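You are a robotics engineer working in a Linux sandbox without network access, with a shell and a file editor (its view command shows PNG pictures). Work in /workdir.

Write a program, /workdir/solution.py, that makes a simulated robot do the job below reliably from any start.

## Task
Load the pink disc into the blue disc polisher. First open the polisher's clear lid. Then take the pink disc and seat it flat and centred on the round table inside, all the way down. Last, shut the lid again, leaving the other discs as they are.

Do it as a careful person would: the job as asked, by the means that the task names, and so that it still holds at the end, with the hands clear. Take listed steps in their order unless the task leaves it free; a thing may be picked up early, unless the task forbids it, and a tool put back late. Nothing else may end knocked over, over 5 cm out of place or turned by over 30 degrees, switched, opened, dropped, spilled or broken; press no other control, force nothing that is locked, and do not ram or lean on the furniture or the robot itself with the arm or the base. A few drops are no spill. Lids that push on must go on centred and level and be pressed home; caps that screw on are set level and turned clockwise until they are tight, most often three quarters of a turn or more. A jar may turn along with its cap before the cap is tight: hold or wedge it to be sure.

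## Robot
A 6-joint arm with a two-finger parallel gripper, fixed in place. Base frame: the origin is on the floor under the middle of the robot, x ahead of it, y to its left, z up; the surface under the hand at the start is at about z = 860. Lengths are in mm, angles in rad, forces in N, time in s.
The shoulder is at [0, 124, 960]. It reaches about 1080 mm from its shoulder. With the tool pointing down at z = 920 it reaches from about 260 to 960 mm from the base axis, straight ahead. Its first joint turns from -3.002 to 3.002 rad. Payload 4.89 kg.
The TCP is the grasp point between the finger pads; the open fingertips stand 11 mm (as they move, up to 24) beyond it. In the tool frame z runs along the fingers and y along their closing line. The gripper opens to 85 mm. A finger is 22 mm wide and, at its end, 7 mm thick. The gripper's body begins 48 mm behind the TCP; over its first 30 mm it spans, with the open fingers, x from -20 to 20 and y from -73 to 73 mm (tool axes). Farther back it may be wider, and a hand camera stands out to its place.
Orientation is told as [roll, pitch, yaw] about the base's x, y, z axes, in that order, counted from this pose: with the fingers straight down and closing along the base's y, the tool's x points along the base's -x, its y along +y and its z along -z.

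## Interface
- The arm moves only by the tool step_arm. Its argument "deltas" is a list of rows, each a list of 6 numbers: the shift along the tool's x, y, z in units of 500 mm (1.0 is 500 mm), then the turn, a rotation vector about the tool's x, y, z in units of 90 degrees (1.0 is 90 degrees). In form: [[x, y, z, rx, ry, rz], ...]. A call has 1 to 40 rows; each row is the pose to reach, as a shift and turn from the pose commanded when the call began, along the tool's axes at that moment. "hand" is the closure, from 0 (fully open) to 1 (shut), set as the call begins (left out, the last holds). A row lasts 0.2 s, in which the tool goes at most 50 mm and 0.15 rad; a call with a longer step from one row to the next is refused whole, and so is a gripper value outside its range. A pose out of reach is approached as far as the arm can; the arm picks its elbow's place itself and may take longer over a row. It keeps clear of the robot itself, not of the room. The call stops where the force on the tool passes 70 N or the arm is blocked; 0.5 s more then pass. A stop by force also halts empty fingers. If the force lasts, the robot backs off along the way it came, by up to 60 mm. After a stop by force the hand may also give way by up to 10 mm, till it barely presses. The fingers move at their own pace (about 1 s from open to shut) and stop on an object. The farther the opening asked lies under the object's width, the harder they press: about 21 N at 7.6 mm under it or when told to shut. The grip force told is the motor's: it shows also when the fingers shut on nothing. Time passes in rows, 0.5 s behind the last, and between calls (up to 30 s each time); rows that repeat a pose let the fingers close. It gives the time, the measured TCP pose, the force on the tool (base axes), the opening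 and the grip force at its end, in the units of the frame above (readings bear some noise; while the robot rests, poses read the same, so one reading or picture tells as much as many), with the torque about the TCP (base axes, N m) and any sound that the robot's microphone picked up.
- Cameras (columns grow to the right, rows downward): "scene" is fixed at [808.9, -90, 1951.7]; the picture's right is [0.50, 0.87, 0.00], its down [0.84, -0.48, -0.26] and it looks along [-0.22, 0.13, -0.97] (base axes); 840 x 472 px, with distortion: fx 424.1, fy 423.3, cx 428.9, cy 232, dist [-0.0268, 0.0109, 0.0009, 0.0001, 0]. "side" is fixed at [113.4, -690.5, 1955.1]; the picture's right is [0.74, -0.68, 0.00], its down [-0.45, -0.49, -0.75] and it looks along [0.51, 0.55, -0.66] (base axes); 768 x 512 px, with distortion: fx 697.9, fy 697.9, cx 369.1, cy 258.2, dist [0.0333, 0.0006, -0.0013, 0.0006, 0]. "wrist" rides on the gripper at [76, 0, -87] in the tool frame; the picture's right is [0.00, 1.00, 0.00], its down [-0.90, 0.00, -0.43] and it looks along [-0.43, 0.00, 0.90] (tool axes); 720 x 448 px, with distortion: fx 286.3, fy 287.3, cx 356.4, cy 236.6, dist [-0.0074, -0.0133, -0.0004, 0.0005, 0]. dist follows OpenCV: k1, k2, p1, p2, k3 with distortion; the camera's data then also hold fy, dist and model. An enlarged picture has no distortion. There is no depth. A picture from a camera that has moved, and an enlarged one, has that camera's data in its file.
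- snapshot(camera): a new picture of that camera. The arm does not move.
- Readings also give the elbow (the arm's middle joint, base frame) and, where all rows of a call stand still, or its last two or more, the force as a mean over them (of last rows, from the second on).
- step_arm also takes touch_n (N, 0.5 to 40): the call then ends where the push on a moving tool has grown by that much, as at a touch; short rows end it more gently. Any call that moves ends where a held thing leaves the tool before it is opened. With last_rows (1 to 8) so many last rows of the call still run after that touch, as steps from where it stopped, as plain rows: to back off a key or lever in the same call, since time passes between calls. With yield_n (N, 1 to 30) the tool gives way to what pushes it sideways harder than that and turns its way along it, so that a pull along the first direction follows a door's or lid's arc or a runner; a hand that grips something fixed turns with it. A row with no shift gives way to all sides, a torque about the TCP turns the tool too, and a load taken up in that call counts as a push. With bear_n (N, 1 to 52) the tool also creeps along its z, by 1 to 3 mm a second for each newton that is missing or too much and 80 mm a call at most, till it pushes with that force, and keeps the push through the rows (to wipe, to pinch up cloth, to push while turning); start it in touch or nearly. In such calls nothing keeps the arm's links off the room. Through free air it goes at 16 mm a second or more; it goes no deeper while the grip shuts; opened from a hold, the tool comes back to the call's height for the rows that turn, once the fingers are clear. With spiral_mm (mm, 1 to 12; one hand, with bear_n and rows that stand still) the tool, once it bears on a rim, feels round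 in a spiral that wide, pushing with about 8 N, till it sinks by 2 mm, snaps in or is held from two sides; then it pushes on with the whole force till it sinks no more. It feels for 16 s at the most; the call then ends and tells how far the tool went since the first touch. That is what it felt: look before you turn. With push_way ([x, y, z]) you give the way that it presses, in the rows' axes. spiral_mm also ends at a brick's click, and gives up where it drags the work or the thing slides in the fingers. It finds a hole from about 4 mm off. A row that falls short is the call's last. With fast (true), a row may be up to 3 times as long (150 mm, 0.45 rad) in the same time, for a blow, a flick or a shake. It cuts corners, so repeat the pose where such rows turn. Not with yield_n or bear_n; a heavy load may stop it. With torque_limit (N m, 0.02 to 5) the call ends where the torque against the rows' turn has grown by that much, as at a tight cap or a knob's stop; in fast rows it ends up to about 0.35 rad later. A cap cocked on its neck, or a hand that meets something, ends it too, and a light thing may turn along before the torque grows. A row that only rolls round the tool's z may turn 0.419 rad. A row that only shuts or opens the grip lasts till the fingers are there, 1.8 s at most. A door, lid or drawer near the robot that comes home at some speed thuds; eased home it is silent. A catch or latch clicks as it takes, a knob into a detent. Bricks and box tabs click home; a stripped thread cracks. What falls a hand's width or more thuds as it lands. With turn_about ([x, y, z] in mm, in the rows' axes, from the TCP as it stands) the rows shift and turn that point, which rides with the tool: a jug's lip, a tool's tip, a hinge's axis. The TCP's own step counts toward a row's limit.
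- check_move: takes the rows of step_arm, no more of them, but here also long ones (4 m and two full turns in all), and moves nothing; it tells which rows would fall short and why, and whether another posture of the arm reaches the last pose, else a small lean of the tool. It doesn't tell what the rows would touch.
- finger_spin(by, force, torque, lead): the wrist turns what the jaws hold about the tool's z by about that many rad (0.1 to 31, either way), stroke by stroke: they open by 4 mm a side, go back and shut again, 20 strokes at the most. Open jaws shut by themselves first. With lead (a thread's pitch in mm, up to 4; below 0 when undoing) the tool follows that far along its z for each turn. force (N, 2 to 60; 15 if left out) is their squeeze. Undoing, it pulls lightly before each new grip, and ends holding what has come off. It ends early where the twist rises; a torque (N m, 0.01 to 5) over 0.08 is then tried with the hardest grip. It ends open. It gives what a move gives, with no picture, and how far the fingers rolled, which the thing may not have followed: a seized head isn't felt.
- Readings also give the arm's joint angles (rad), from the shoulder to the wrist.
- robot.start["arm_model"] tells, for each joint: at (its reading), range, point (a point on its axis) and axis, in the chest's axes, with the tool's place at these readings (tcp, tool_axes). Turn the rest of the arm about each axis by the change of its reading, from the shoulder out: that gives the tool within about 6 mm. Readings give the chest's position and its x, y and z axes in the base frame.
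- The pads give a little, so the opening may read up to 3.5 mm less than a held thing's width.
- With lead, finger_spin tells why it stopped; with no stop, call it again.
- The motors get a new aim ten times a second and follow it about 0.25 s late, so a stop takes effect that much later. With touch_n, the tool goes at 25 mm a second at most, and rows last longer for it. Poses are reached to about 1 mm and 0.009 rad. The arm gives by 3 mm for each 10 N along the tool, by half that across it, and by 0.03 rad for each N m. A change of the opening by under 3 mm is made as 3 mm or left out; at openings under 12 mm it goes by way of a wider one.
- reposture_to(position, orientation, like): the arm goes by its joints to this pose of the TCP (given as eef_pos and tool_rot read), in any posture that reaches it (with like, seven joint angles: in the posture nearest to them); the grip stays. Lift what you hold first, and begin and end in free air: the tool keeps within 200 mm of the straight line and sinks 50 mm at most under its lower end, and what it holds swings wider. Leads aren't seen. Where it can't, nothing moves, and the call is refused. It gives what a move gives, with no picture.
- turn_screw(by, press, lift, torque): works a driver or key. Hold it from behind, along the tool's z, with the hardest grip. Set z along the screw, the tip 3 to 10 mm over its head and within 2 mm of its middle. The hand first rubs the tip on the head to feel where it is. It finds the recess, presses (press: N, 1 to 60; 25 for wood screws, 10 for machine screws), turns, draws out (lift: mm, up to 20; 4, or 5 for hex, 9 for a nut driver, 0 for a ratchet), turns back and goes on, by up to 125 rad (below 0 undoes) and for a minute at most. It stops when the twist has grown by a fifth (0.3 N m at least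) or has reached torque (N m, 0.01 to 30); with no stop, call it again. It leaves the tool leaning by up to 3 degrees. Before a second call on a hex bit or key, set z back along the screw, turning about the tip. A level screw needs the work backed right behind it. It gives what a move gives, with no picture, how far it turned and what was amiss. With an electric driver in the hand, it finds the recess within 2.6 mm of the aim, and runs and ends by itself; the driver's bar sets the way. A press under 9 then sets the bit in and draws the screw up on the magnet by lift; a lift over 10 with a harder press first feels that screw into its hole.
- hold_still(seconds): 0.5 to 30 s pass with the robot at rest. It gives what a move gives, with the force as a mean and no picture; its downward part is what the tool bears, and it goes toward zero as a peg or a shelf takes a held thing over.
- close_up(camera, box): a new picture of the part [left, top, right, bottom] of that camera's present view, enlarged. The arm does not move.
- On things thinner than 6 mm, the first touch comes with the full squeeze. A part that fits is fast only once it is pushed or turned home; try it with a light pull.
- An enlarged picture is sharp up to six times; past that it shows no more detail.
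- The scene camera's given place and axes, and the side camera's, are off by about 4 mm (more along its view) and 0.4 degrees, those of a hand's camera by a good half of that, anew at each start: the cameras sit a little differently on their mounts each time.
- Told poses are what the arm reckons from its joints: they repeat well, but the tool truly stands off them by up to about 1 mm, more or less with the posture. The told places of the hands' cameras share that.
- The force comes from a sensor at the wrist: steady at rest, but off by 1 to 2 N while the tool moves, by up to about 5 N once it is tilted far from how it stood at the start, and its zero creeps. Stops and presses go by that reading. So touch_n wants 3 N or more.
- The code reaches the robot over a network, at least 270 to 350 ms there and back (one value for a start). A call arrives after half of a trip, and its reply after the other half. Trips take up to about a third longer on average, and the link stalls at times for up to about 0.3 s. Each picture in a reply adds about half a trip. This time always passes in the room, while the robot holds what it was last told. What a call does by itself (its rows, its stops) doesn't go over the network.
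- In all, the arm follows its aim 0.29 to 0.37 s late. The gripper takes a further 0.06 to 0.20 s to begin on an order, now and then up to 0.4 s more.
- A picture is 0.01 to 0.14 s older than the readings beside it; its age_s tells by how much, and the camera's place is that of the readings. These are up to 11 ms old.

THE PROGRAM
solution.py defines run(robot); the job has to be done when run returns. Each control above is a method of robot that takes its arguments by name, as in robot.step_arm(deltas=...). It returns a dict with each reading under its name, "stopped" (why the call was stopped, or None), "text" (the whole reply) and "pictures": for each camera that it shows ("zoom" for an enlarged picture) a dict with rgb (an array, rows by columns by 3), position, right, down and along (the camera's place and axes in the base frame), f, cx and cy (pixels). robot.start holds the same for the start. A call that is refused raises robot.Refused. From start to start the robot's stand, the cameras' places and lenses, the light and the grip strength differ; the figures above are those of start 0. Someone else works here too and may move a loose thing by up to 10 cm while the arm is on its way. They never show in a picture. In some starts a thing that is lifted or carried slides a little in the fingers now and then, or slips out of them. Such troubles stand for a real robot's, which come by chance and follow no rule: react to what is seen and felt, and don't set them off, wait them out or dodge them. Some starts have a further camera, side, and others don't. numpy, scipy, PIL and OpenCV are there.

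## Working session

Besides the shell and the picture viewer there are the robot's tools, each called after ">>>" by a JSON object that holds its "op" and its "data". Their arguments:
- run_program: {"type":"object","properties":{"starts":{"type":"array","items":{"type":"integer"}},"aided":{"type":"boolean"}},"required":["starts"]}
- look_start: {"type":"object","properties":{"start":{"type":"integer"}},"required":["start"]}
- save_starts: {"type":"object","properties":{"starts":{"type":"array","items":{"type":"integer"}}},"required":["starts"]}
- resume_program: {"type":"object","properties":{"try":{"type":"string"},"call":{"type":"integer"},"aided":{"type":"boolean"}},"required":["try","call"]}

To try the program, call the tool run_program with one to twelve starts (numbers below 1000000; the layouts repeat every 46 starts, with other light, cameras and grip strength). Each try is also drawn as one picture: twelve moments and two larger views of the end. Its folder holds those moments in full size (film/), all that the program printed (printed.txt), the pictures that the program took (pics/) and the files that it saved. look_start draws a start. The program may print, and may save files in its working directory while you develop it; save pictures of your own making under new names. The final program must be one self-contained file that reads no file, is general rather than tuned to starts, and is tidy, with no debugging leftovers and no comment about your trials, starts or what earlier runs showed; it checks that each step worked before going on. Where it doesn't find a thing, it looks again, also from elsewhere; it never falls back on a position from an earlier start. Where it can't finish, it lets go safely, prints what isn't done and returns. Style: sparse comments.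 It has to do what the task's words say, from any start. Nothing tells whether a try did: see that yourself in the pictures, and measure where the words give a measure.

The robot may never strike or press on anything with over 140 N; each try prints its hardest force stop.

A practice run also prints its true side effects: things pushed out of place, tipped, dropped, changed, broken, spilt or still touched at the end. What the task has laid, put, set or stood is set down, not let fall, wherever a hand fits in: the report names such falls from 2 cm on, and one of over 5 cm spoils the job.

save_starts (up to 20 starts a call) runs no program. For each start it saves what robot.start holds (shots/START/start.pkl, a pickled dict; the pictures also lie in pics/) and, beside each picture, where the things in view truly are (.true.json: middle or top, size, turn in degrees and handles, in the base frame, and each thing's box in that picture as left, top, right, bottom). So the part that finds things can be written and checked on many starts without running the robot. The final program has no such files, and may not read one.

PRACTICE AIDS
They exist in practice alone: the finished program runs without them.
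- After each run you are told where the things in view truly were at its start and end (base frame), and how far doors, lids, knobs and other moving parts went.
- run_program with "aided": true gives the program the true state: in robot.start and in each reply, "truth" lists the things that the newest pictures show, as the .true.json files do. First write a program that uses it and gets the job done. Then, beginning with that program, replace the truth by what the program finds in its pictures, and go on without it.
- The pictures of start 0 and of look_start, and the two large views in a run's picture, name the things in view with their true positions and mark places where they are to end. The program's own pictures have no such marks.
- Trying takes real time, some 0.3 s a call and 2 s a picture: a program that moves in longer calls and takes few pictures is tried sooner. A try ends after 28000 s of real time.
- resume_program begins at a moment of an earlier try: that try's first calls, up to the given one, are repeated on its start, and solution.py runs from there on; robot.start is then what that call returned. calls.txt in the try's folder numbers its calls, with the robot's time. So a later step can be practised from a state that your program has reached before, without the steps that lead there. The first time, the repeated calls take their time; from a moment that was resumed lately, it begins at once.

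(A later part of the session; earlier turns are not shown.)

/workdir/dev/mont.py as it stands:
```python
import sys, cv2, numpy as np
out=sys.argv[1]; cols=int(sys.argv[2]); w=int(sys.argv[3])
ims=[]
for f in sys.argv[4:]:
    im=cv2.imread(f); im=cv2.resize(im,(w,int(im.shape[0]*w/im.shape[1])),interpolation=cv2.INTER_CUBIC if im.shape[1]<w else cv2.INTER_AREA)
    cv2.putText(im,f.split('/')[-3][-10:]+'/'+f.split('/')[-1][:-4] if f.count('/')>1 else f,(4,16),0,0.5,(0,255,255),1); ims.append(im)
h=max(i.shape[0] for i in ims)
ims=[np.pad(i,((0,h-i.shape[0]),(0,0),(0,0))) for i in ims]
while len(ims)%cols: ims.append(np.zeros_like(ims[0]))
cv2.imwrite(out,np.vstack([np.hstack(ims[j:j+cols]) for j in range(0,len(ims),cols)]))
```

>>> {"op": "run_program", "data": {"starts": [15,19,20,21,22,23,24,25,26,27,28,29], "aided": true}}

```text
start 15: the program ran to its end; ended at 130 s after 60 calls; force stops 0; side effects: none; picture: runs/016_start15/film.png
truly, at the start (base frame, mm): disc polisher lid middle [747.0, 82.0, 940.0], turned to -0.0 degrees (shut 0.0, open 100.0); disc middle [833.0, -228.0, 926.0], turned -45.0 degrees; disc polisher well top [750.0, 85.0, 917.0], turned -45.0 degrees; disc copier verify key middle [506.0, 181.0, 1037.0], slid to -0.0 (shut 0.0, open 3.0); disc copier copy key middle [450.0, 238.0, 1037.0], slid to -0.0 (shut 0.0, open 3.0); disc copier upper tray middle [517.0, 248.0, 968.0], slid to 0.0 (shut 0.0, open 150.0); disc polisher repair key middle [638.0, 44.0, 939.0], slid to -0.0 (shut 0.0, open 3.0); disc copier middle [566.0, 297.0, 980.0], turned -45.0 degrees; disc copier lower tray middle [517.0, 248.0, 898.0], slid to 0.0 (shut 0.0, open 150.0); disc polisher clean key middle [709.0, -27.0, 939.0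], slid to -0.0 (shut 0.0, open 3.0); disc polisher middle [736.0, 71.0, 897.0], turned -45.0 degrees
truly, at the end (base frame, mm): disc polisher lid middle [747.0, 82.0, 940.0], turned to -0.0 degrees (shut 0.0, open 100.0); disc middle [749.0, 86.0, 918.0], turned 180.0 degrees; disc polisher well top [750.0, 85.0, 917.0], turned -45.0 degrees; disc copier verify key middle [506.0, 181.0, 1037.0], slid to -0.0 (shut 0.0, open 3.0); disc polisher repair key middle [638.0, 44.0, 939.0], slid to -0.0 (shut 0.0, open 3.0); disc copier copy key middle [450.0, 238.0, 1037.0], slid to -0.0 (shut 0.0, open 3.0); disc polisher clean key middle [709.0, -27.0, 939.0], slid to -0.0 (shut 0.0, open 3.0); disc copier upper tray middle [517.0, 248.0, 968.0], slid to 0.0 (shut 0.0, open 150.0); disc polisher middle [736.0, 71.0, 897.0], turned -45.0 degrees; disc copier middle [566.0, 297.0, 980.0], turned -45.0 degrees; disc copier lower tray middle [517.0, 248.0, 898.0], slid to 0.0 (shut 0.0, open 150.0); disc copier plug middle [752.0, 384.0, 955.0], turned -45.0 degrees; disc middle [801.0, -260.0, 926.0], turned -45.0 degrees; disc middle [864.0, -196.0, 926.0], turned -45.0 degrees; disc middle [769.0, -292.0, 926.0], turned -45.0 degrees; disc middle [896.0, -165.0, 926.0], turned -45.0 degrees
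truly, parts that move: disc polisher lid turns from 0 (shut) to 100 (open) degrees: -0 at the start, -0 to 96.6 on the way, -0 at the end; disc copier verify key slides from 0 (shut) to 3 (open) mm: -0 at the start, -0 to -0 on the way, -0 at the end; disc copier copy key slides from 0 (shut) to 3 (open) mm: -0 at the start, -0 to -0 on the way, -0 at the end; disc copier upper tray slides from 0 (shut) to 150 (open) mm: 0 at the start, 0 to 0 on the way, 0 at the end; disc polisher repair key slides from 0 (shut) to 3 (open) mm: -0 at the start, -0 to -0 on the way, -0 at the end; disc copier lower tray slides from 0 (shut) to 150 (open) mm: 0 at the start, 0 to 0 on the way, 0 at the end; disc polisher clean key slides from 0 (shut) to 3 (open) mm: -0 at the start, -0 to -0 on the way, -0 at the end; disc polisher table turns from 0 (shut) to 360 (open) degrees: -0 at the start, -0.2 to -0 on the way, -0.2 at the end

start 19: the program ran to its end; ended at 137 s after 59 calls; force stops 0; side effects: none; picture: runs/016_start19/film.png
truly, at the start (base frame, mm): disc polisher lid middle [747.0, 153.0, 940.0], turned to -0.0 degrees (shut 0.0, open 100.0); disc middle [832.0, -157.0, 926.0], turned -45.0 degrees; disc polisher well top [750.0, 156.0, 917.0], turned -45.0 degrees
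truly, at the end (base frame, mm): disc polisher lid middle [747.0, 153.0, 940.0], turned to -0.0 degrees (shut 0.0, open 100.0); disc middle [749.0, 155.0, 918.0], turned -179.0 degrees; disc polisher well top [750.0, 156.0, 917.0], turned -45.0 degrees; disc copier verify key middle [506.0, 252.0, 1037.0], slid to -0.0 (shut 0.0, open 3.0); disc polisher repair key middle [638.0, 115.0, 939.0], slid to -0.0 (shut 0.0, open 3.0); disc polisher clean key middle [709.0, 44.0, 939.0], slid to -0.0 (shut 0.0, open 3.0); disc copier copy key middle [450.0, 308.0, 1037.0], slid to -0.0 (shut 0.0, open 3.0); disc copier upper tray middle [516.0, 318.0, 968.0], slid to 0.0 (shut 0.0, open 150.0); disc polisher middle [735.0, 142.0, 897.0], turned -45.0 degrees; disc copier middle [566.0, 368.0, 980.0], turned -45.0 degrees; disc copier lower tray middle [516.0, 318.0, 898.0], slid to 0.0 (shut 0.0, open 150.0); disc copier plug middle [752.0, 455.0, 955.0], turned -45.0 degrees; disc middle [801.0, -189.0, 926.0], turned -45.0 degrees; disc middle [864.0, -126.0, 926.0], turned -45.0 degrees; disc middle [769.0, -221.0, 926.0], turned -45.0 degrees; disc middle [896.0, -94.0, 926.0], turned -45.0 degrees
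truly, parts that move: disc polisher lid turns from 0 (shut) to 100 (open) degrees: -0 at the start, -0 to 97.4 on the way, -0 at the end; disc polisher repair key slides from 0 (shut) to 3 (open) mm: -0 at the start, -0 to -0 on the way, -0 at the end; disc polisher clean key slides from 0 (shut) to 3 (open) mm: -0 at the start, -0 to -0 on the way, -0 at the end; disc copier verify key slides from 0 (shut) to 3 (open) mm: -0 at the start, -0 to -0 on the way, -0 at the end; disc copier upper tray slides from 0 (shut) to 150 (open) mm: 0 at the start, 0 to 0 on the way, 0 at the end; disc copier copy key slides from 0 (shut) to 3 (open) mm: -0 at the start, -0 to -0 on the way, -0 at the end; disc copier lower tray slides from 0 (shut) to 150 (open) mm: 0 at the start, 0 to 0 on the way, 0 at the end; disc polisher table turns from 0 (shut) to 360 (open) degrees: -0 at the start, -0.5 to -0 on the way, -0.4 at the end

start 20: the program ran to its end; ended at 132 s after 59 calls; force stops 0; side effects: none; picture: runs/016_start20/film.png
truly, at the start (base frame, mm): disc polisher lid middle [747.0, 82.0, 940.0], turned to -0.0 degrees (shut 0.0, open 100.0); disc middle [833.0, -228.0, 926.0], turned -45.0 degrees; disc polisher well top [750.0, 85.0, 917.0], turned -45.0 degrees; disc copier copy key middle [450.0, 238.0, 1037.0], slid to -0.0 (shut 0.0, open 3.0); disc copier verify key middle [506.0, 181.0, 1037.0], slid to -0.0 (shut 0.0, open 3.0); disc copier upper tray middle [516.0, 248.0, 968.0], slid to 0.0 (shut 0.0, open 150.0); slide scanner scan key middle [271.0, 415.0, 974.0], slid to -0.0 (shut 0.0, open 3.0); disc copier middle [566.0, 297.0, 980.0], turned -45.0 degrees; slide scanner middle [311.0, 424.0, 915.0], turned -45.0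 degrees; slide scanner film switch middle [274.0, 348.0, 894.0], turned to -0.0 degrees (shut 0.0, open 40.0); disc copier lower tray middle [516.0, 248.0, 898.0], slid to 0.0 (shut 0.0, open 150.0); photo slide middle [175.0, 359.0, 891.0], turned -45.0 degrees; photo slide middle [153.0, 337.0, 891.0], turned -45.0 degrees; photo slide middle [130.0, 314.0, 891.0], turned -45.0 degrees; reel recorder take-up reel middle [151.0, 608.0, 1130.0], turned to 0.0 degrees (shut 0.0, open 360.0); photo slide middle [108.0, 291.0, 891.0], turned -45.0 degrees
truly, at the end (base frame, mm): disc polisher lid middle [747.0, 82.0, 940.0], turned to -0.0 degrees (shut 0.0, open 100.0); disc middle [748.0, 84.0, 918.0], turned -179.0 degrees; disc polisher well top [750.0, 85.0, 917.0], turned -45.0 degrees; disc copier verify key middle [506.0, 181.0, 1037.0], slid to -0.0 (shut 0.0, open 3.0); disc polisher repair key middle [638.0, 44.0, 939.0], slid to -0.0 (shut 0.0, open 3.0); disc copier copy key middle [450.0, 238.0, 1037.0], slid to -0.0 (shut 0.0, open 3.0); disc polisher clean key middle [709.0, -27.0, 939.0], slid to -0.0 (shut 0.0, open 3.0); disc copier upper tray middle [516.0, 248.0, 968.0], slid to 0.0 (shut 0.0, open 150.0); disc polisher middle [735.0, 71.0, 897.0], turned -45.0 degrees; disc copier middle [566.0, 297.0, 980.0], turned -45.0 degrees; disc copier lower tray middle [516.0, 248.0, 898.0], slid to 0.0 (shut 0.0, open 150.0); disc copier plug middle [752.0, 384.0, 955.0], turned -45.0 degrees; disc middle [801.0, -260.0, 926.0], turned -45.0 degrees; disc middle [864.0, -196.0, 926.0], turned -45.0 degrees; disc middle [769.0, -292.0, 926.0], turned -45.0 degrees; disc middle [896.0, -164.0, 926.0], turned -45.0 degrees
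truly, parts that move: disc polisher lid turns from 0 (shut) to 100 (open) degrees: -0 at the start, -0 to 97.5 on the way, -0 at the end; disc copier copy key slides from 0 (shut) to 3 (open) mm: -0 at the start, -0 to -0 on the way, -0 at the end; disc copier verify key slides from 0 (shut) to 3 (open) mm: -0 at the start, -0 to -0 on the way, -0 at the end; disc copier upper tray slides from 0 (shut) to 150 (open) mm: 0 at the start, 0 to 0 on the way, 0 at the end; slide scanner scan key slides from 0 (shut) to 3 (open) mm: -0 at the start, -0 to -0 on the way, -0 at the end; slide scanner film switch turns from 0 (shut) to 40 (open) degrees: -0 at the start, -0 to -0 on the way, -0 at the end; disc copier lower tray slides from 0 (shut) to 150 (open) mm: 0 at the start, 0 to 0 on the way, 0 at the end; reel recorder take-up reel turns from 0 (shut) to 360 (open) degrees: 0 at the start, 0 to 0 on the way, 0 at the end

start 21: the program ran to its end; ended at 138 s after 59 calls; force stops 0; side effects: none; picture: runs/016_start21/film.png
truly, at the start (base frame, mm): disc polisher lid middle [782.0, 189.0, 940.0], turned to -0.0 degrees (shut 0.0, open 100.0); disc middle [868.0, -122.0, 926.0], turned -45.0 degrees; disc polisher well top [785.0, 191.0, 917.0], turned -45.0 degrees; disc copier copy key middle [485.0, 344.0, 1037.0], slid to -0.0 (shut 0.0, open 3.0); disc copier verify key middle [542.0, 287.0, 1037.0], slid to -0.0 (shut 0.0, open 3.0); disc copier upper tray middle [552.0, 354.0, 968.0], slid to 0.0 (shut 0.0, open 150.0); slide scanner scan key middle [306.0, 521.0, 974.0], slid to -0.0 (shut 0.0, open 3.0); disc copier middle [601.0, 403.0, 980.0], turned -45.0 degrees; slide scanner film switch middle [309.0, 454.0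, 894.0], turned to -0.0 degrees (shut 0.0, open 40.0); disc copier lower tray middle [552.0, 354.0, 898.0], slid to 0.0 (shut 0.0, open 150.0)
truly, at the end (base frame, mm): disc polisher lid middle [782.0, 189.0, 940.0], turned to -0.0 degrees (shut 0.0, open 100.0); disc middle [783.0, 190.0, 918.0], turned 180.0 degrees; disc polisher well top [785.0, 191.0, 917.0], turned -45.0 degrees; disc copier verify key middle [542.0, 287.0, 1037.0], slid to -0.0 (shut 0.0, open 3.0); disc polisher repair key middle [673.0, 150.0, 939.0], slid to -0.0 (shut 0.0, open 3.0); disc copier copy key middle [485.0, 344.0, 1037.0], slid to -0.0 (shut 0.0, open 3.0); disc polisher clean key middle [744.0, 79.0, 939.0], slid to -0.0 (shut 0.0, open 3.0); disc copier upper tray middle [552.0, 354.0, 968.0], slid to 0.0 (shut 0.0, open 150.0); disc polisher middle [771.0, 177.0, 897.0], turned -45.0 degrees; disc copier middle [601.0, 403.0, 980.0], turned -45.0 degrees; disc copier lower tray middle [552.0, 354.0, 898.0], slid to 0.0 (shut 0.0, open 150.0); disc copier plug middle [787.0, 490.0, 955.0], turned -45.0 degrees; disc middle [836.0, -154.0, 926.0], turned -45.0 degrees; disc middle [900.0, -90.0, 926.0], turned -45.0 degrees; disc middle [804.0, -186.0, 926.0], turned -45.0 degrees; disc middle [931.0, -58.0, 926.0], turned -45.0 degrees
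truly, parts that move: disc polisher lid turns from 0 (shut) to 100 (open) degrees: -0 at the start, -0 to 96.8 on the way, -0 at the end; disc copier copy key slides from 0 (shut) to 3 (open) mm: -0 at the start, -0 to -0 on the way, -0 at the end; disc copier verify key slides from 0 (shut) to 3 (open) mm: -0 at the start, -0 to -0 on the way, -0 at the end; disc copier upper tray slides from 0 (shut) to 150 (open) mm: 0 at the start, 0 to 0 on the way, 0 at the end; slide scanner scan key slides from 0 (shut) to 3 (open) mm: -0 at the start, -0 to -0 on the way, -0 at the end; slide scanner film switch turns from 0 (shut) to 40 (open) degrees: -0 at the start, -0 to -0 on the way, -0 at the end; disc copier lower tray slides from 0 (shut) to 150 (open) mm: 0 at the start, 0 to 0 on the way, 0 at the end; disc polisher repair key slides from 0 (shut) to 3 (open) mm: -0 at the start, -0 to -0 on the way, -0 at the end

start 22: the program ran to its end; ended at 140 s after 60 calls; force stops 0; side effects: none; picture: runs/016_start22/film.png
truly, at the start (base frame, mm): disc polisher lid middle [782.0, 118.0, 940.0], turned to -0.0 degrees (shut 0.0, open 100.0); disc middle [868.0, -193.0, 926.0], turned -45.0 degrees; disc polisher well top [785.0, 120.0, 917.0], turned -45.0 degrees; disc copier copy key middle [485.0, 273.0, 1037.0], slid to -0.0 (shut 0.0, open 3.0); slide scanner scan key middle [306.0, 450.0, 974.0], slid to -0.0 (shut 0.0, open 3.0); disc copier verify key middle [542.0, 216.0, 1037.0], slid to -0.0 (shut 0.0, open 3.0); slide scanner middle [346.0, 460.0, 915.0], turned -45.0 degrees; reel recorder take-up reel middle [186.0, 643.0, 1130.0], turned to 0.0 degrees (shut 0.0, open 360.0); disc copier upper tray middle [552.0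, 283.0, 968.0], slid to 0.0 (shut 0.0, open 150.0); slide scanner film switch middle [309.0, 383.0, 894.0], turned to -0.0 degrees (shut 0.0, open 40.0); disc copier middle [601.0, 332.0, 980.0], turned -45.0 degrees; photo slide middle [211.0, 395.0, 891.0], turned -45.0 degrees; photo slide middle [188.0, 372.0, 891.0], turned -45.0 degrees; photo slide middle [165.0, 349.0, 891.0], turned -45.0 degrees; photo slide middle [143.0, 327.0, 891.0], turned -45.0 degrees; slide holder middle [177.0, 361.0, 870.0], turned -45.0 degrees
truly, at the end (base frame, mm): disc polisher lid middle [782.0, 118.0, 940.0], turned to -0.0 degrees (shut 0.0, open 100.0); disc middle [785.0, 120.0, 918.0], turned 167.0 degrees; disc polisher well top [785.0, 120.0, 917.0], turned -45.0 degrees; disc copier verify key middle [542.0, 216.0, 1037.0], slid to -0.0 (shut 0.0, open 3.0); disc polisher repair key middle [673.0, 79.0, 939.0], slid to -0.0 (shut 0.0, open 3.0); disc polisher clean key middle [744.0, 9.0, 939.0], slid to -0.0 (shut 0.0, open 3.0); disc copier copy key middle [485.0, 273.0, 1037.0], slid to -0.0 (shut 0.0, open 3.0); disc copier upper tray middle [552.0, 283.0, 968.0], slid to 0.0 (shut 0.0, open 150.0); disc polisher middle [771.0, 106.0, 897.0], turned -45.0 degrees; disc copier middle [601.0, 332.0, 980.0], turned -45.0 degrees; disc copier lower tray middle [552.0, 283.0, 898.0], slid to 0.0 (shut 0.0, open 150.0); disc copier plug middle [787.0, 420.0, 955.0], turned -45.0 degrees; disc middle [836.0, -224.0, 926.0], turned -45.0 degrees; disc middle [900.0, -161.0, 926.0], turned -45.0 degrees; disc middle [804.0, -256.0, 926.0], turned -45.0 degrees; disc middle [931.0, -129.0, 926.0], turned -45.0 degrees
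truly, parts that move: disc polisher lid turns from 0 (shut) to 100 (open) degrees: -0 at the start, -0 to 97.3 on the way, -0 at the end; disc copier copy key slides from 0 (shut) to 3 (open) mm: -0 at the start, -0 to -0 on the way, -0 at the end; slide scanner scan key slides from 0 (shut) to 3 (open) mm: -0 at the start, -0 to -0 on the way, -0 at the end; disc copier verify key slides from 0 (shut) to 3 (open) mm: -0 at the start, -0 to -0 on the way, -0 at the end; reel recorder take-up reel turns from 0 (shut) to 360 (open) degrees: 0 at the start, 0 to 0 on the way, 0 at the end; disc copier upper tray slides from 0 (shut) to 150 (open) mm: 0 at the start, 0 to 0 on the way, 0 at the end; slide scanner film switch turns from 0 (shut) to 40 (open) degrees: -0 at the start, -0 to -0 on the way, -0 at the end; disc polisher repair key slides from 0 (shut) to 3 (open) mm: -0 at the start, -0 to -0 on the way, -0 at the end

start 23: the program ran to its end; ended at 153 s after 66 calls; force stops 0; side effects: none; picture: runs/016_start23/film.png
truly, at the start (base frame, mm): disc polisher lid middle [712.0, 118.0, 940.0], turned to -0.0 degrees (shut 0.0, open 100.0); disc middle [797.0, -193.0, 926.0], turned -45.0 degrees; disc polisher well top [714.0, 120.0, 917.0], turned -45.0 degrees; disc copier verify key middle [471.0, 216.0, 1037.0], slid to -0.0 (shut 0.0, open 3.0); disc copier copy key middle [414.0, 273.0, 1037.0], slid to -0.0 (shut 0.0, open 3.0); disc polisher repair key middle [602.0, 79.0, 939.0], slid to -0.0 (shut 0.0, open 3.0); disc polisher clean key middle [673.0, 9.0, 939.0], slid to -0.0 (shut 0.0, open 3.0); disc copier upper tray middle [481.0, 283.0, 968.0], slid to 0.0 (shut 0.0, open 150.0); disc copier middle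 [530.0, 332.0, 980.0], turned -45.0 degrees
truly, at the end (base frame, mm): disc polisher lid middle [712.0, 118.0, 940.0], turned to -0.0 degrees (shut 0.0, open 100.0); disc middle [714.0, 119.0, 918.0], turned 180.0 degrees; disc polisher well top [714.0, 120.0, 917.0], turned -45.0 degrees; disc polisher repair key middle [602.0, 79.0, 939.0], slid to -0.0 (shut 0.0, open 3.0); disc polisher clean key middle [673.0, 9.0, 939.0], slid to -0.0 (shut 0.0, open 3.0); disc copier upper tray middle [481.0, 283.0, 968.0], slid to 0.0 (shut 0.0, open 150.0); disc polisher middle [700.0, 106.0, 897.0], turned -45.0 degrees; disc copier middle [530.0, 332.0, 980.0], turned -45.0 degrees; disc copier plug middle [716.0, 420.0, 955.0], turned -45.0 degrees; disc middle [765.0, -225.0, 926.0], turned -45.0 degrees; disc middle [829.0, -161.0, 926.0], turned -45.0 degrees; disc middle [733.0, -256.0, 926.0], turned -45.0 degrees; disc middle [861.0, -129.0, 926.0], turned -45.0 degrees; disc polisher cord middle [865.0, 202.0, 876.0]; disc polisher plug middle [914.0, 222.0, 955.0], turned -45.0 degrees; disc copier cord middle [682.0, 411.0, 879.0]
truly, parts that move: disc polisher lid turns from 0 (shut) to 100 (open) degrees: -0 at the start, -0 to 96.8 on the way, -0 at the end; disc copier verify key slides from 0 (shut) to 3 (open) mm: -0 at the start, -0 to -0 on the way, -0 at the end; disc copier copy key slides from 0 (shut) to 3 (open) mm: -0 at the start, -0 to -0 on the way, -0 at the end; disc polisher repair key slides from 0 (shut) to 3 (open) mm: -0 at the start, -0 to -0 on the way, -0 at the end; disc polisher clean key slides from 0 (shut) to 3 (open) mm: -0 at the start, -0 to -0 on the way, -0 at the end; disc copier upper tray slides from 0 (shut) to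 150 (open) mm: 0 at the start, 0 to 0 on the way, 0 at the end; disc copier lower tray slides from 0 (shut) to 150 (open) mm: 0 at the start, 0 to 0 on the way, 0 at the end; disc polisher table turns from 0 (shut) to 360 (open) degrees: 0 at the start, -0.4 to 0 on the way, -0.1 at the end

start 24: the program ran to its end; ended at 133 s after 59 calls; force stops 0; side effects: none; picture: runs/016_start24/film.png
truly, at the start (base frame, mm): disc polisher lid middle [747.0, 153.0, 940.0], turned to -0.0 degrees (shut 0.0, open 100.0); disc middle [832.0, -158.0, 926.0], turned -45.0 degrees; disc polisher well top [750.0, 156.0, 917.0], turned -45.0 degrees
truly, at the end (base frame, mm): disc polisher lid middle [747.0, 153.0, 940.0], turned to -0.0 degrees (shut 0.0, open 100.0); disc middle [749.0, 155.0, 918.0], turned 180.0 degrees; disc polisher well top [750.0, 156.0, 917.0], turned -45.0 degrees; disc copier verify key middle [506.0, 252.0, 1037.0], slid to -0.0 (shut 0.0, open 3.0); disc polisher repair key middle [638.0, 115.0, 939.0], slid to -0.0 (shut 0.0, open 3.0); disc polisher clean key middle [709.0, 44.0, 939.0], slid to -0.0 (shut 0.0, open 3.0); disc copier copy key middle [450.0, 308.0, 1037.0], slid to -0.0 (shut 0.0, open 3.0); disc copier upper tray middle [516.0, 318.0, 968.0], slid to 0.0 (shut 0.0, open 150.0); disc polisher middle [735.0, 141.0, 897.0], turned -45.0 degrees; disc copier middle [566.0, 368.0, 980.0], turned -45.0 degrees; disc copier lower tray middle [516.0, 318.0, 898.0], slid to 0.0 (shut 0.0, open 150.0); disc copier plug middle [752.0, 455.0, 955.0], turned -45.0 degrees; disc middle [801.0, -189.0, 926.0], turned -45.0 degrees; disc middle [864.0, -126.0, 926.0], turned -45.0 degrees; disc middle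 [769.0, -221.0, 926.0], turned -45.0 degrees; disc middle [896.0, -94.0, 926.0], turned -45.0 degrees
truly, parts that move: disc polisher lid turns from 0 (shut) to 100 (open) degrees: -0 at the start, -0 to 96.9 on the way, -0 at the end; disc polisher repair key slides from 0 (shut) to 3 (open) mm: -0 at the start, -0 to -0 on the way, -0 at the end; disc copier verify key slides from 0 (shut) to 3 (open) mm: -0 at the start, -0 to -0 on the way, -0 at the end; disc polisher clean key slides from 0 (shut) to 3 (open) mm: -0 at the start, -0 to -0 on the way, -0 at the end; disc copier upper tray slides from 0 (shut) to 150 (open) mm: 0 at the start, 0 to 0 on the way, 0 at the end; disc copier copy key slides from 0 (shut) to 3 (open) mm: -0 at the start, -0 to -0 on the way, -0 at the end; disc copier lower tray slides from 0 (shut) to 150 (open) mm: 0 at the start, 0 to 0 on the way, 0 at the end; disc polisher table turns from 0 (shut) to 360 (open) degrees: 0 at the start, -0.2 to 0 on the way, -0.1 at the end

start 25: the program ran to its end; ended at 138 s after 59 calls; force stops 0; side effects: none; picture: runs/016_start25/film.png
truly, at the start (base frame, mm): disc polisher lid middle [747.0, 82.0, 940.0], turned to -0.0 degrees (shut 0.0, open 100.0); disc middle [833.0, -228.0, 926.0], turned -45.0 degrees; disc polisher well top [750.0, 85.0, 917.0], turned -45.0 degrees; disc copier verify key middle [506.0, 181.0, 1037.0], slid to -0.0 (shut 0.0, open 3.0); disc copier copy key middle [450.0, 238.0, 1037.0], slid to -0.0 (shut 0.0, open 3.0); disc copier upper tray middle [516.0, 248.0, 968.0], slid to 0.0 (shut 0.0, open 150.0); disc copier middle [566.0, 297.0, 980.0], turned -45.0 degrees; disc copier lower tray middle [516.0, 248.0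, 898.0], slid to 0.0 (shut 0.0, open 150.0); disc polisher repair key middle [638.0, 44.0, 939.0], slid to -0.0 (shut 0.0, open 3.0); slide scanner scan key middle [271.0, 415.0, 974.0], slid to -0.0 (shut 0.0, open 3.0); disc polisher clean key middle [709.0, -27.0, 939.0], slid to -0.0 (shut 0.0, open 3.0); slide scanner film switch middle [274.0, 348.0, 894.0], turned to -0.0 degrees (shut 0.0, open 40.0)
truly, at the end (base frame, mm): disc polisher lid middle [747.0, 83.0, 940.0], turned to -0.0 degrees (shut 0.0, open 100.0); disc middle [750.0, 84.0, 918.0], turned -180.0 degrees; disc polisher well top [749.0, 85.0, 917.0], turned -45.0 degrees; disc copier verify key middle [506.0, 181.0, 1037.0], slid to -0.0 (shut 0.0, open 3.0); disc polisher repair key middle [638.0, 44.0, 939.0], slid to -0.0 (shut 0.0, open 3.0); disc copier copy key middle [450.0, 238.0, 1037.0], slid to -0.0 (shut 0.0, open 3.0); disc polisher clean key middle [709.0, -27.0, 939.0], slid to -0.0 (shut 0.0, open 3.0); disc copier upper tray middle [516.0, 248.0, 968.0], slid to 0.0 (shut 0.0, open 150.0); disc polisher middle [735.0, 71.0, 897.0], turned -45.0 degrees; disc copier middle [566.0, 297.0, 980.0], turned -45.0 degrees; disc copier lower tray middle [516.0, 248.0, 898.0], slid to 0.0 (shut 0.0, open 150.0); disc copier plug middle [752.0, 384.0, 955.0], turned -45.0 degrees; disc middle [801.0, -260.0, 926.0], turned -45.0 degrees; disc middle [864.0, -196.0, 926.0], turned -45.0 degrees; disc middle [769.0, -292.0, 926.0], turned -45.0 degrees; disc middle [896.0, -164.0, 926.0], turned -45.0 degrees
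truly, parts that move: disc polisher lid turns from 0 (shut) to 100 (open) degrees: -0 at the start, -0 to 97.2 on the way, -0 at the end; disc copier verify key slides from 0 (shut) to 3 (open) mm: -0 at the start, -0 to -0 on the way, -0 at the end; disc copier copy key slides from 0 (shut) to 3 (open) mm: -0 at the start, -0 to -0 on the way, -0 at the end; disc copier upper tray slides from 0 (shut) to 150 (open) mm: 0 at the start, 0 to 0 on the way, 0 at the end; disc copier lower tray slides from 0 (shut) to 150 (open) mm: 0 at the start, 0 to 0 on the way, 0 at the end; disc polisher repair key slides from 0 (shut) to 3 (open) mm: -0 at the start, -0 to -0 on the way, -0 at the end; slide scanner scan key slides from 0 (shut) to 3 (open) mm: -0 at the start, -0 to -0 on the way, -0 at the end; disc polisher clean key slides from 0 (shut) to 3 (open) mm: -0 at the start, -0 to -0 on the way, -0 at the end

start 26: the program ran to its end; ended at 133 s after 59 calls; force stops 0; side effects: none; picture: runs/016_start26/film.png
truly, at the start (base frame, mm): disc polisher lid middle [782.0, 188.0, 940.0], turned to -0.0 degrees (shut 0.0, open 100.0); disc middle [868.0, -122.0, 926.0], turned -45.0 degrees; disc polisher well top [785.0, 191.0, 917.0], turned -45.0 degrees; disc copier verify key middle [542.0, 287.0, 1037.0], slid to -0.0 (shut 0.0, open 3.0)
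truly, at the end (base frame, mm): disc polisher lid middle [782.0, 188.0, 940.0], turned to -0.0 degrees (shut 0.0, open 100.0); disc middle [786.0, 191.0, 918.0], turned -180.0 degrees; disc polisher well top [785.0, 191.0, 917.0], turned -45.0 degrees; disc polisher repair key middle [673.0, 150.0, 939.0], slid to -0.0 (shut 0.0, open 3.0); disc polisher clean key middle [744.0, 79.0, 939.0], slid to -0.0 (shut 0.0, open 3.0); disc copier copy key middle [485.0, 344.0, 1037.0], slid to -0.0 (shut 0.0, open 3.0); disc copier upper tray middle [552.0, 354.0, 968.0], slid to 0.0 (shut 0.0, open 150.0); disc polisher middle [771.0, 177.0, 897.0], turned -45.0 degrees; disc copier middle [601.0, 403.0, 980.0], turned -45.0 degrees; disc copier lower tray middle [552.0, 354.0, 898.0], slid to 0.0 (shut 0.0, open 150.0); disc copier plug middle [787.0, 490.0, 955.0], turned -45.0 degrees; disc middle [836.0, -154.0, 926.0], turned -45.0 degrees; disc middle [900.0, -90.0, 926.0], turned -45.0 degrees; disc middle [804.0, -186.0, 926.0], turned -45.0 degrees; disc middle [931.0, -59.0, 926.0], turned -45.0 degrees; disc polisher cord middle [936.0, 273.0, 876.0]
truly, parts that move: disc polisher lid turns from 0 (shut) to 100 (open) degrees: -0 at the start, -0 to 97.6 on the way, -0 at the end; disc copier verify key slides from 0 (shut) to 3 (open) mm: -0 at the start, -0 to -0 on the way, -0 at the end; disc polisher repair key slides from 0 (shut) to 3 (open) mm: -0 at the start, -0 to -0 on the way, -0 at the end; disc polisher clean key slides from 0 (shut) to 3 (open) mm: -0 at the start, -0 to -0 on the way, -0 at the end; disc copier upper tray slides from 0 (shut) to 150 (open) mm: 0 at the start, 0 to 0 on the way, 0 at the end; disc copier copy key slides from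 0 (shut) to 3 (open) mm: -0 at the start, -0 to -0 on the way, -0 at the end; disc copier lower tray slides from 0 (shut) to 150 (open) mm: 0 at the start, 0 to 0 on the way, 0 at the end; disc polisher table turns from 0 (shut) to 360 (open) degrees: 0 at the start, -0.1 to 0.3 on the way, 0.3 at the end

start 27: the program ran to its end; ended at 133 s after 60 calls; force stops 0; side effects: none; picture: runs/016_start27/film.png
truly, at the start (base frame, mm): disc polisher lid middle [782.0, 118.0, 940.0], turned to -0.0 degrees (shut 0.0, open 100.0); disc middle [868.0, -193.0, 926.0], turned -45.0 degrees; disc polisher well top [785.0, 120.0, 917.0], turned -45.0 degrees; disc copier verify key middle [542.0, 216.0, 1037.0], slid to -0.0 (shut 0.0, open 3.0); disc polisher repair key middle [673.0, 79.0, 939.0], slid to -0.0 (shut 0.0, open 3.0); disc copier copy key middle [485.0, 273.0, 1037.0], slid to -0.0 (shut 0.0, open 3.0); disc polisher clean key middle [744.0, 8.0, 939.0], slid to -0.0 (shut 0.0, open 3.0); disc copier upper tray middle [552.0, 283.0, 968.0], slid to 0.0 (shut 0.0, open 150.0); disc copier middle [601.0, 332.0, 980.0], turned -45.0 degrees; disc polisher middle [771.0, 106.0, 897.0], turned -45.0 degrees; disc copier lower tray middle [552.0, 283.0, 898.0], slid to 0.0 (shut 0.0, open 150.0)
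truly, at the end (base frame, mm): disc polisher lid middle [782.0, 118.0, 940.0], turned to -0.0 degrees (shut 0.0, open 100.0); disc middle [784.0, 120.0, 918.0], turned 167.0 degrees; disc polisher well top [785.0, 120.0, 917.0], turned -45.0 degrees; disc copier verify key middle [542.0, 216.0, 1037.0], slid to -0.0 (shut 0.0, open 3.0); disc polisher repair key middle [673.0, 79.0, 939.0], slid to -0.0 (shut 0.0, open 3.0); disc polisher clean key middle [744.0, 9.0, 939.0], slid to -0.0 (shut 0.0, open 3.0); disc copier copy key middle [485.0, 273.0, 1037.0], slid to -0.0 (shut 0.0, open 3.0); disc copier upper tray middle [552.0, 283.0, 968.0], slid to 0.0 (shut 0.0, open 150.0); disc polisher middle [771.0, 106.0, 897.0], turned -45.0 degrees; disc copier middle [601.0, 332.0, 980.0], turned -45.0 degrees; disc copier lower tray middle [552.0, 283.0, 898.0], slid to 0.0 (shut 0.0, open 150.0); disc copier plug middle [787.0, 419.0, 955.0], turned -45.0 degrees; disc middle [836.0, -225.0, 926.0], turned -45.0 degrees; disc middle [900.0, -161.0, 926.0], turned -45.0 degrees; disc middle [804.0, -257.0, 926.0], turned -45.0 degrees; disc middle [931.0, -129.0, 926.0], turned -45.0 degrees
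truly, parts that move: disc polisher lid turns from 0 (shut) to 100 (open) degrees: -0 at the start, -0 to 97.3 on the way, -0 at the end; disc copier verify key slides from 0 (shut) to 3 (open) mm: -0 at the start, -0 to -0 on the way, -0 at the end; disc polisher repair key slides from 0 (shut) to 3 (open) mm: -0 at the start, -0 to -0 on the way, -0 at the end; disc copier copy key slides from 0 (shut) to 3 (open) mm: -0 at the start, -0 to -0 on the way, -0 at the end; disc polisher clean key slides from 0 (shut) to 3 (open) mm: -0 at the start, -0 to -0 on the way, -0 at the end; disc copier upper tray slides from 0 (shut) to 150 (open) mm: 0 at the start, 0 to 0 on the way, 0 at the end; disc copier lower tray slides from 0 (shut) to 150 (open) mm: 0 at the start, 0 to 0 on the way, 0 at the end; disc polisher table turns from 0 (shut) to 360 (open) degrees: -0 at the start, -0.2 to -0 on the way, -0.1 at the end

start 28: the program ran to its end; ended at 154 s after 66 calls; force stops 0; side effects: none; picture: runs/016_start28/film.png
truly, at the start (base frame, mm): disc polisher lid middle [712.0, 118.0, 940.0], turned to -0.0 degrees (shut 0.0, open 100.0); disc middle [797.0, -193.0, 926.0], turned -45.0 degrees; disc polisher well top [714.0, 120.0, 917.0], turned -45.0 degrees
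truly, at the end (base frame, mm): disc polisher lid middle [712.0, 118.0, 940.0], turned to -0.0 degrees (shut 0.0, open 100.0); disc middle [712.0, 120.0, 918.0], turned 180.0 degrees; disc polisher well top [714.0, 120.0, 917.0], turned -45.0 degrees; disc copier verify key middle [471.0, 216.0, 1037.0], slid to -0.0 (shut 0.0, open 3.0); disc polisher repair key middle [603.0, 79.0, 939.0], slid to -0.0 (shut 0.0, open 3.0); disc copier copy key middle [414.0, 273.0, 1037.0], slid to -0.0 (shut 0.0, open 3.0); disc polisher clean key middle [673.0, 9.0, 939.0], slid to -0.0 (shut 0.0, open 3.0); disc copier upper tray middle [481.0, 283.0, 968.0], slid to 0.0 (shut 0.0, open 150.0); disc polisher middle [700.0, 106.0, 897.0], turned -45.0 degrees; disc copier middle [530.0, 332.0, 980.0], turned -45.0 degrees; disc copier lower tray middle [481.0, 283.0, 898.0], slid to 0.0 (shut 0.0, open 150.0); disc copier plug middle [716.0, 420.0, 955.0], turned -45.0 degrees; disc middle [765.0, -225.0, 926.0], turned -45.0 degrees; disc middle [829.0, -161.0, 926.0], turned -45.0 degrees; disc middle [734.0, -256.0, 926.0], turned -45.0 degrees; disc middle [861.0, -129.0, 926.0], turned -45.0 degrees
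truly, parts that move: disc polisher lid turns from 0 (shut) to 100 (open) degrees: -0 at the start, -0 to 96.7 on the way, -0 at the end; disc polisher repair key slides from 0 (shut) to 3 (open) mm: -0 at the start, -0 to -0 on the way, -0 at the end; disc polisher clean key slides from 0 (shut) to 3 (open) mm: -0 at the start, -0 to -0 on the way, -0 at the end; disc copier verify key slides from 0 (shut) to 3 (open) mm: -0 at the start, -0 to -0 on the way, -0 at the end; disc copier upper tray slides from 0 (shut) to 150 (open) mm: 0 at the start, 0 to 0 on the way, 0 at the end; disc copier copy key slides from 0 (shut) to 3 (open) mm: -0 at the start, -0 to -0 on the way, -0 at the end; disc copier lower tray slides from 0 (shut) to 150 (open) mm: 0 at the start, 0 to 0 on the way, 0 at the end; disc polisher table turns from 0 (shut) to 360 (open) degrees: -0 at the start, -0.6 to -0 on the way, -0.6 at the end

start 29: the program ran to its end; ended at 135 s after 59 calls; force stops 0; side effects: none; picture: runs/016_start29/film.png
truly, at the start (base frame, mm): disc polisher lid middle [747.0, 153.0, 940.0], turned to -0.0 degrees (shut 0.0, open 100.0); disc middle [832.0, -157.0, 926.0], turned -45.0 degrees; disc polisher well top [750.0, 156.0, 917.0], turned -45.0 degrees; disc copier verify key middle [506.0, 252.0, 1037.0], slid to -0.0 (shut 0.0, open 3.0); disc copier copy key middle [450.0, 308.0, 1037.0], slid to -0.0 (shut 0.0, open 3.0); disc copier upper tray middle [516.0, 318.0, 968.0], slid to 0.0 (shut 0.0, open 150.0); disc copier middle [566.0, 368.0, 980.0], turned -45.0 degrees; disc copier lower tray middle [516.0, 318.0, 898.0], slid to 0.0 (shut 0.0, open 150.0); disc polisher repair key middle [638.0, 115.0, 939.0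], slid to -0.0 (shut 0.0, open 3.0); slide scanner scan key middle [271.0, 486.0, 974.0], slid to -0.0 (shut 0.0, open 3.0); slide scanner film switch middle [274.0, 418.0, 894.0], turned to -0.0 degrees (shut 0.0, open 40.0); slide scanner middle [311.0, 495.0, 915.0], turned -45.0 degrees; disc polisher clean key middle [709.0, 44.0, 939.0], slid to -0.0 (shut 0.0, open 3.0)
truly, at the end (base frame, mm): disc polisher lid middle [747.0, 153.0, 940.0], turned to -0.0 degrees (shut 0.0, open 100.0); disc middle [749.0, 155.0, 918.0], turned 179.0 degrees; disc polisher well top [749.0, 156.0, 917.0], turned -45.0 degrees; disc copier verify key middle [506.0, 252.0, 1037.0], slid to -0.0 (shut 0.0, open 3.0); disc polisher repair key middle [638.0, 115.0, 939.0], slid to -0.0 (shut 0.0, open 3.0); disc copier copy key middle [450.0, 308.0, 1037.0], slid to -0.0 (shut 0.0, open 3.0); disc polisher clean key middle [709.0, 44.0, 939.0], slid to -0.0 (shut 0.0, open 3.0); disc copier upper tray middle [516.0, 318.0, 968.0], slid to 0.0 (shut 0.0, open 150.0); disc polisher middle [735.0, 142.0, 897.0], turned -45.0 degrees; disc copier middle [566.0, 368.0, 980.0], turned -45.0 degrees; disc copier lower tray middle [516.0, 318.0, 898.0], slid to 0.0 (shut 0.0, open 150.0); disc copier plug middle [752.0, 455.0, 955.0], turned -45.0 degrees; disc middle [800.0, -189.0, 926.0], turned -45.0 degrees; disc middle [864.0, -126.0, 926.0], turned -45.0 degrees; disc middle [769.0, -221.0, 926.0], turned -45.0 degrees; disc middle [896.0, -94.0, 926.0], turned -45.0 degrees
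truly, parts that move: disc polisher lid turns from 0 (shut) to 100 (open) degrees: -0 at the start, -0 to 96.6 on the way, -0 at the end; disc copier verify key slides from 0 (shut) to 3 (open) mm: -0 at the start, -0 to -0 on the way, -0 at the end; disc copier copy key slides from 0 (shut) to 3 (open) mm: -0 at the start, -0 to -0 on the way, -0 at the end; disc copier upper tray slides from 0 (shut) to 150 (open) mm: 0 at the start, 0 to 0 on the way, 0 at the end; disc copier lower tray slides from 0 (shut) to 150 (open) mm: 0 at the start, 0 to 0 on the way, 0 at the end; disc polisher repair key slides from 0 (shut) to 3 (open) mm: -0 at the start, -0 to -0 on the way, -0 at the end; slide scanner scan key slides from 0 (shut) to 3 (open) mm: -0 at the start, -0 to -0 on the way, -0 at the end; slide scanner film switch turns from 0 (shut) to 40 (open) degrees: -0 at the start, -0 to -0 on the way, -0 at the end
```

```bash
cd /workdir/runs; for d in 016_start*; do echo $d $(grep "lay_disc.*force on the tool changed" $d/log.txt | sed 's/.*\[\(.*\)\] f .*/\1/' | awk '{print $3}') $(grep ">> disc_offset" $d/log.txt | cut -c18-) $(grep ">> shut_lid" $d/log.txt | cut -c20-26); done; for s in 23 28; do grep -E "nudge|view_table truth" 016_start$s/log.txt | tail -7| cut -c1-130; done; ls 016_start23/pics
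```

```text
016_start15 1053.6 [-0.3 0.9 0. ] -0.318
016_start19 1017.7 [-0.3 -0.5 0. ] -0.866
016_start20 1027.5 [-1.7 -0.9 0. ] -0.398
016_start21 1020.7 [-2. -0.8 0. ] 0.0563
016_start22 1015.9 [ 0.8 -0.4 0. ] -0.601
016_start23 1017.3 [-2.4 -0.8 0. ] [ 0.4 -1.3 0. ] -0.404
016_start24 1016.9 [-0.5 -0.8 0. ] -0.077
016_start25 1017.1 [ 0.3 -0.6 0. ] -0.767
016_start26 1017.4 [ 1.5 -0.3 0. ] -0.362
016_start27 1016. [-0.5 -0.6 0. ] -0.344
016_start28 1020.9 [-2.4 -1.3 0. ] [-2. -1.3 0. ] -0.374
016_start29 1027.4 [-0.5 -1.1 0. ] 0.2629
49 view_table truth [([712.0, 120.0, 918.0], 0, 180.0)] [96.5]
50 nudge_disc 113.2 [649.4 120.5 966.4] f [-0.9  3.1  2.9] w 0.0 q6 -1.59  
51 nudge_disc 116.2 [648.9 120.1 938.7] f [-0.9  3.6  3.1] w 0.0 q6 -1.592  
52 nudge_disc 119.3 [655.  120.  939.8] f [-0.5  3.   3.1] w 0.0 q6 -1.592 stopped in row 11: the force on the tool changed by as 
53 nudge_disc 120.6 [653.2 119.9 939.4] f [0.6 3.2 4.4] w 0.0 q6 -1.59  
54 nudge_disc 122.3 [ 686.5  120.3 1030.8] f [-1.3  3.   2. ] w 0.0 q6 -1.587  
56 view_table truth [([714.0, 120.0, 918.0], 0, 180.0)] [96.6]
49 view_table truth [([712.0, 119.0, 918.0], 0, 180.0)] [96.4]
50 nudge_disc 114.7 [648.9 119.2 966.7] f [-0.4 -1.2  0. ] w 0.0 q6 -1.592  
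51 nudge_disc 117.7 [649.3 120.  939.1] f [-1.1 -1.3 -0.1] w 0.0 q6 -1.592  
52 nudge_disc 119.2 [649.6 120.4 939.2] f [-1.3 -1.1  0. ] w 0.0 q6 -1.59 stopped in row 2: the force on the tool changed by as mu
53 nudge_disc 120.4 [648.2 120.4 938.9] f [-0.9 -1.3 -0.4] w 0.0 q6 -1.59  
54 nudge_disc 122.2 [ 686.8  119.9 1031.4] f [-1.1 -0.8 -1.1] w 0.0 q6 -1.583  
56 view_table truth [([712.0, 120.0, 918.0], 0, 180.0)] [96.4]
000_scene.json
000_scene.png
000_side.json
000_side.png
000_wrist.json
000_wrist.png
004_wrist.json
004_wrist.png
008_wrist.json
008_wrist.png
023_wrist.json
023_wrist.png
029_wrist.json
029_wrist.png
034_wrist.json
034_wrist.png
038_wrist.json
038_wrist.png
041_wrist.json
041_wrist.png
050_wrist.json
050_wrist.png
065_wrist.json
065_wrist.png
075_wrist.json
075_wrist.png
```

```bash
cd /workdir; python3 dev/mont.py /tmp/m.png 2 640 runs/016_start23/pics/050_wrist.png runs/016_start15/pics/050_wrist.png runs/016_start21/pics/050_wrist.png runs/016_start23/pics/065_wrist.png; ls runs/016_start15/pics/*.png runs/016_start21/pics/*.png | tr '\n' ' '
```

```text
runs/016_start15/pics/000_scene.png runs/016_start15/pics/000_side.png runs/016_start15/pics/000_wrist.png runs/016_start15/pics/004_wrist.png runs/016_start15/pics/008_wrist.png runs/016_start15/pics/023_wrist.png runs/016_start15/pics/029_wrist.png runs/016_start15/pics/034_wrist.png runs/016_start15/pics/038_wrist.png runs/016_start15/pics/041_wrist.png runs/016_start15/pics/051_wrist.png runs/016_start15/pics/066_wrist.png runs/016_start21/pics/000_scene.png runs/016_start21/pics/000_side.png runs/016_start21/pics/000_wrist.png runs/016_start21/pics/004_wrist.png runs/016_start21/pics/008_wrist.png runs/016_start21/pics/023_wrist.png runs/016_start21/pics/029_wrist.png runs/016_start21/pics/034_wrist.png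 runs/016_start21/pics/038_wrist.png runs/016_start21/pics/041_wrist.png runs/016_start21/pics/051_wrist.png runs/016_start21/pics/065_wrist.png [ WARN:0@0.018] global loadsave.cpp:275 findDecoder imread_('runs/016_start15/pics/050_wrist.png'): can't open/read file: check file path/integrity
Traceback (most recent call last):
  File "/workdir/dev/mont.py", line 5, in <module>
    im=cv2.imread(f); im=cv2.resize(im,(w,int(im.shape[0]*w/im.shape[1])),interpolation=cv2.INTER_CUBIC if im.shape[1]<w else cv2.INTER_AREA)
                                              ^^^^^^^^
AttributeError: 'NoneType' object has no attribute 'shape'
```

View /tmp/m.png

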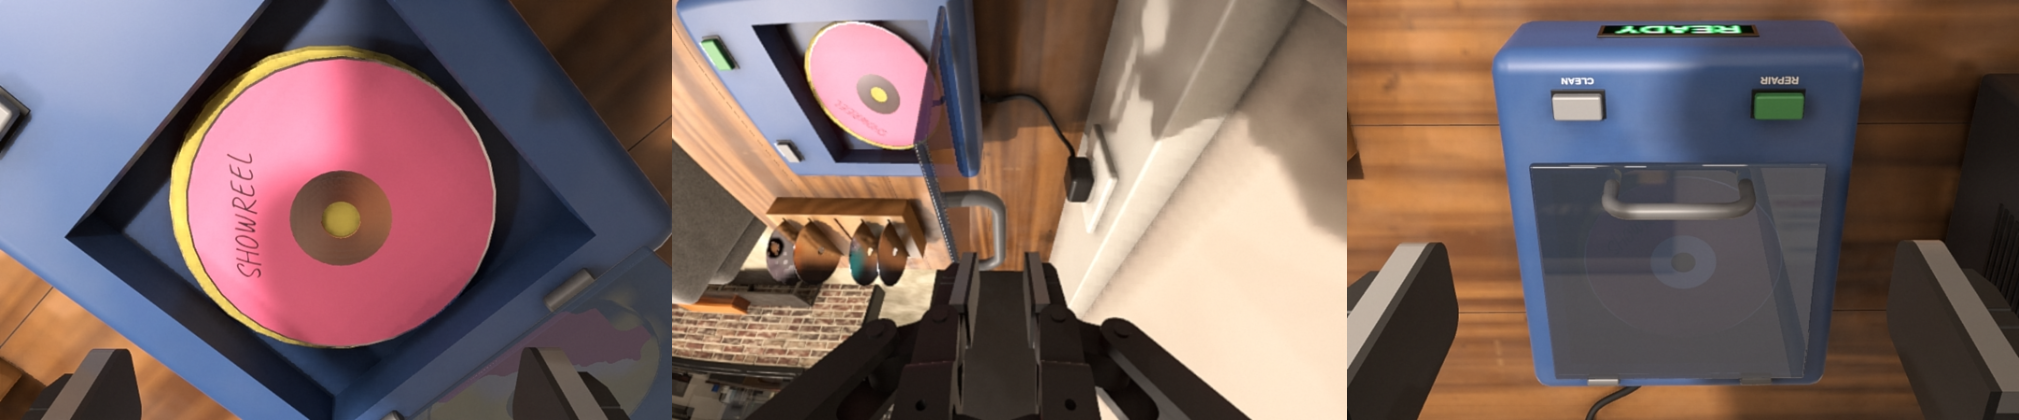

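```bash
cd /workdir; python3 dev/mont.py /tmp/m2.png 2 600 runs/016_start23/pics/050_wrist.png runs/016_start15/pics/051_wrist.png runs/016_start21/pics/008_wrist.png runs/016_start23/pics/065_wrist.png
```

```text
(no output)
```

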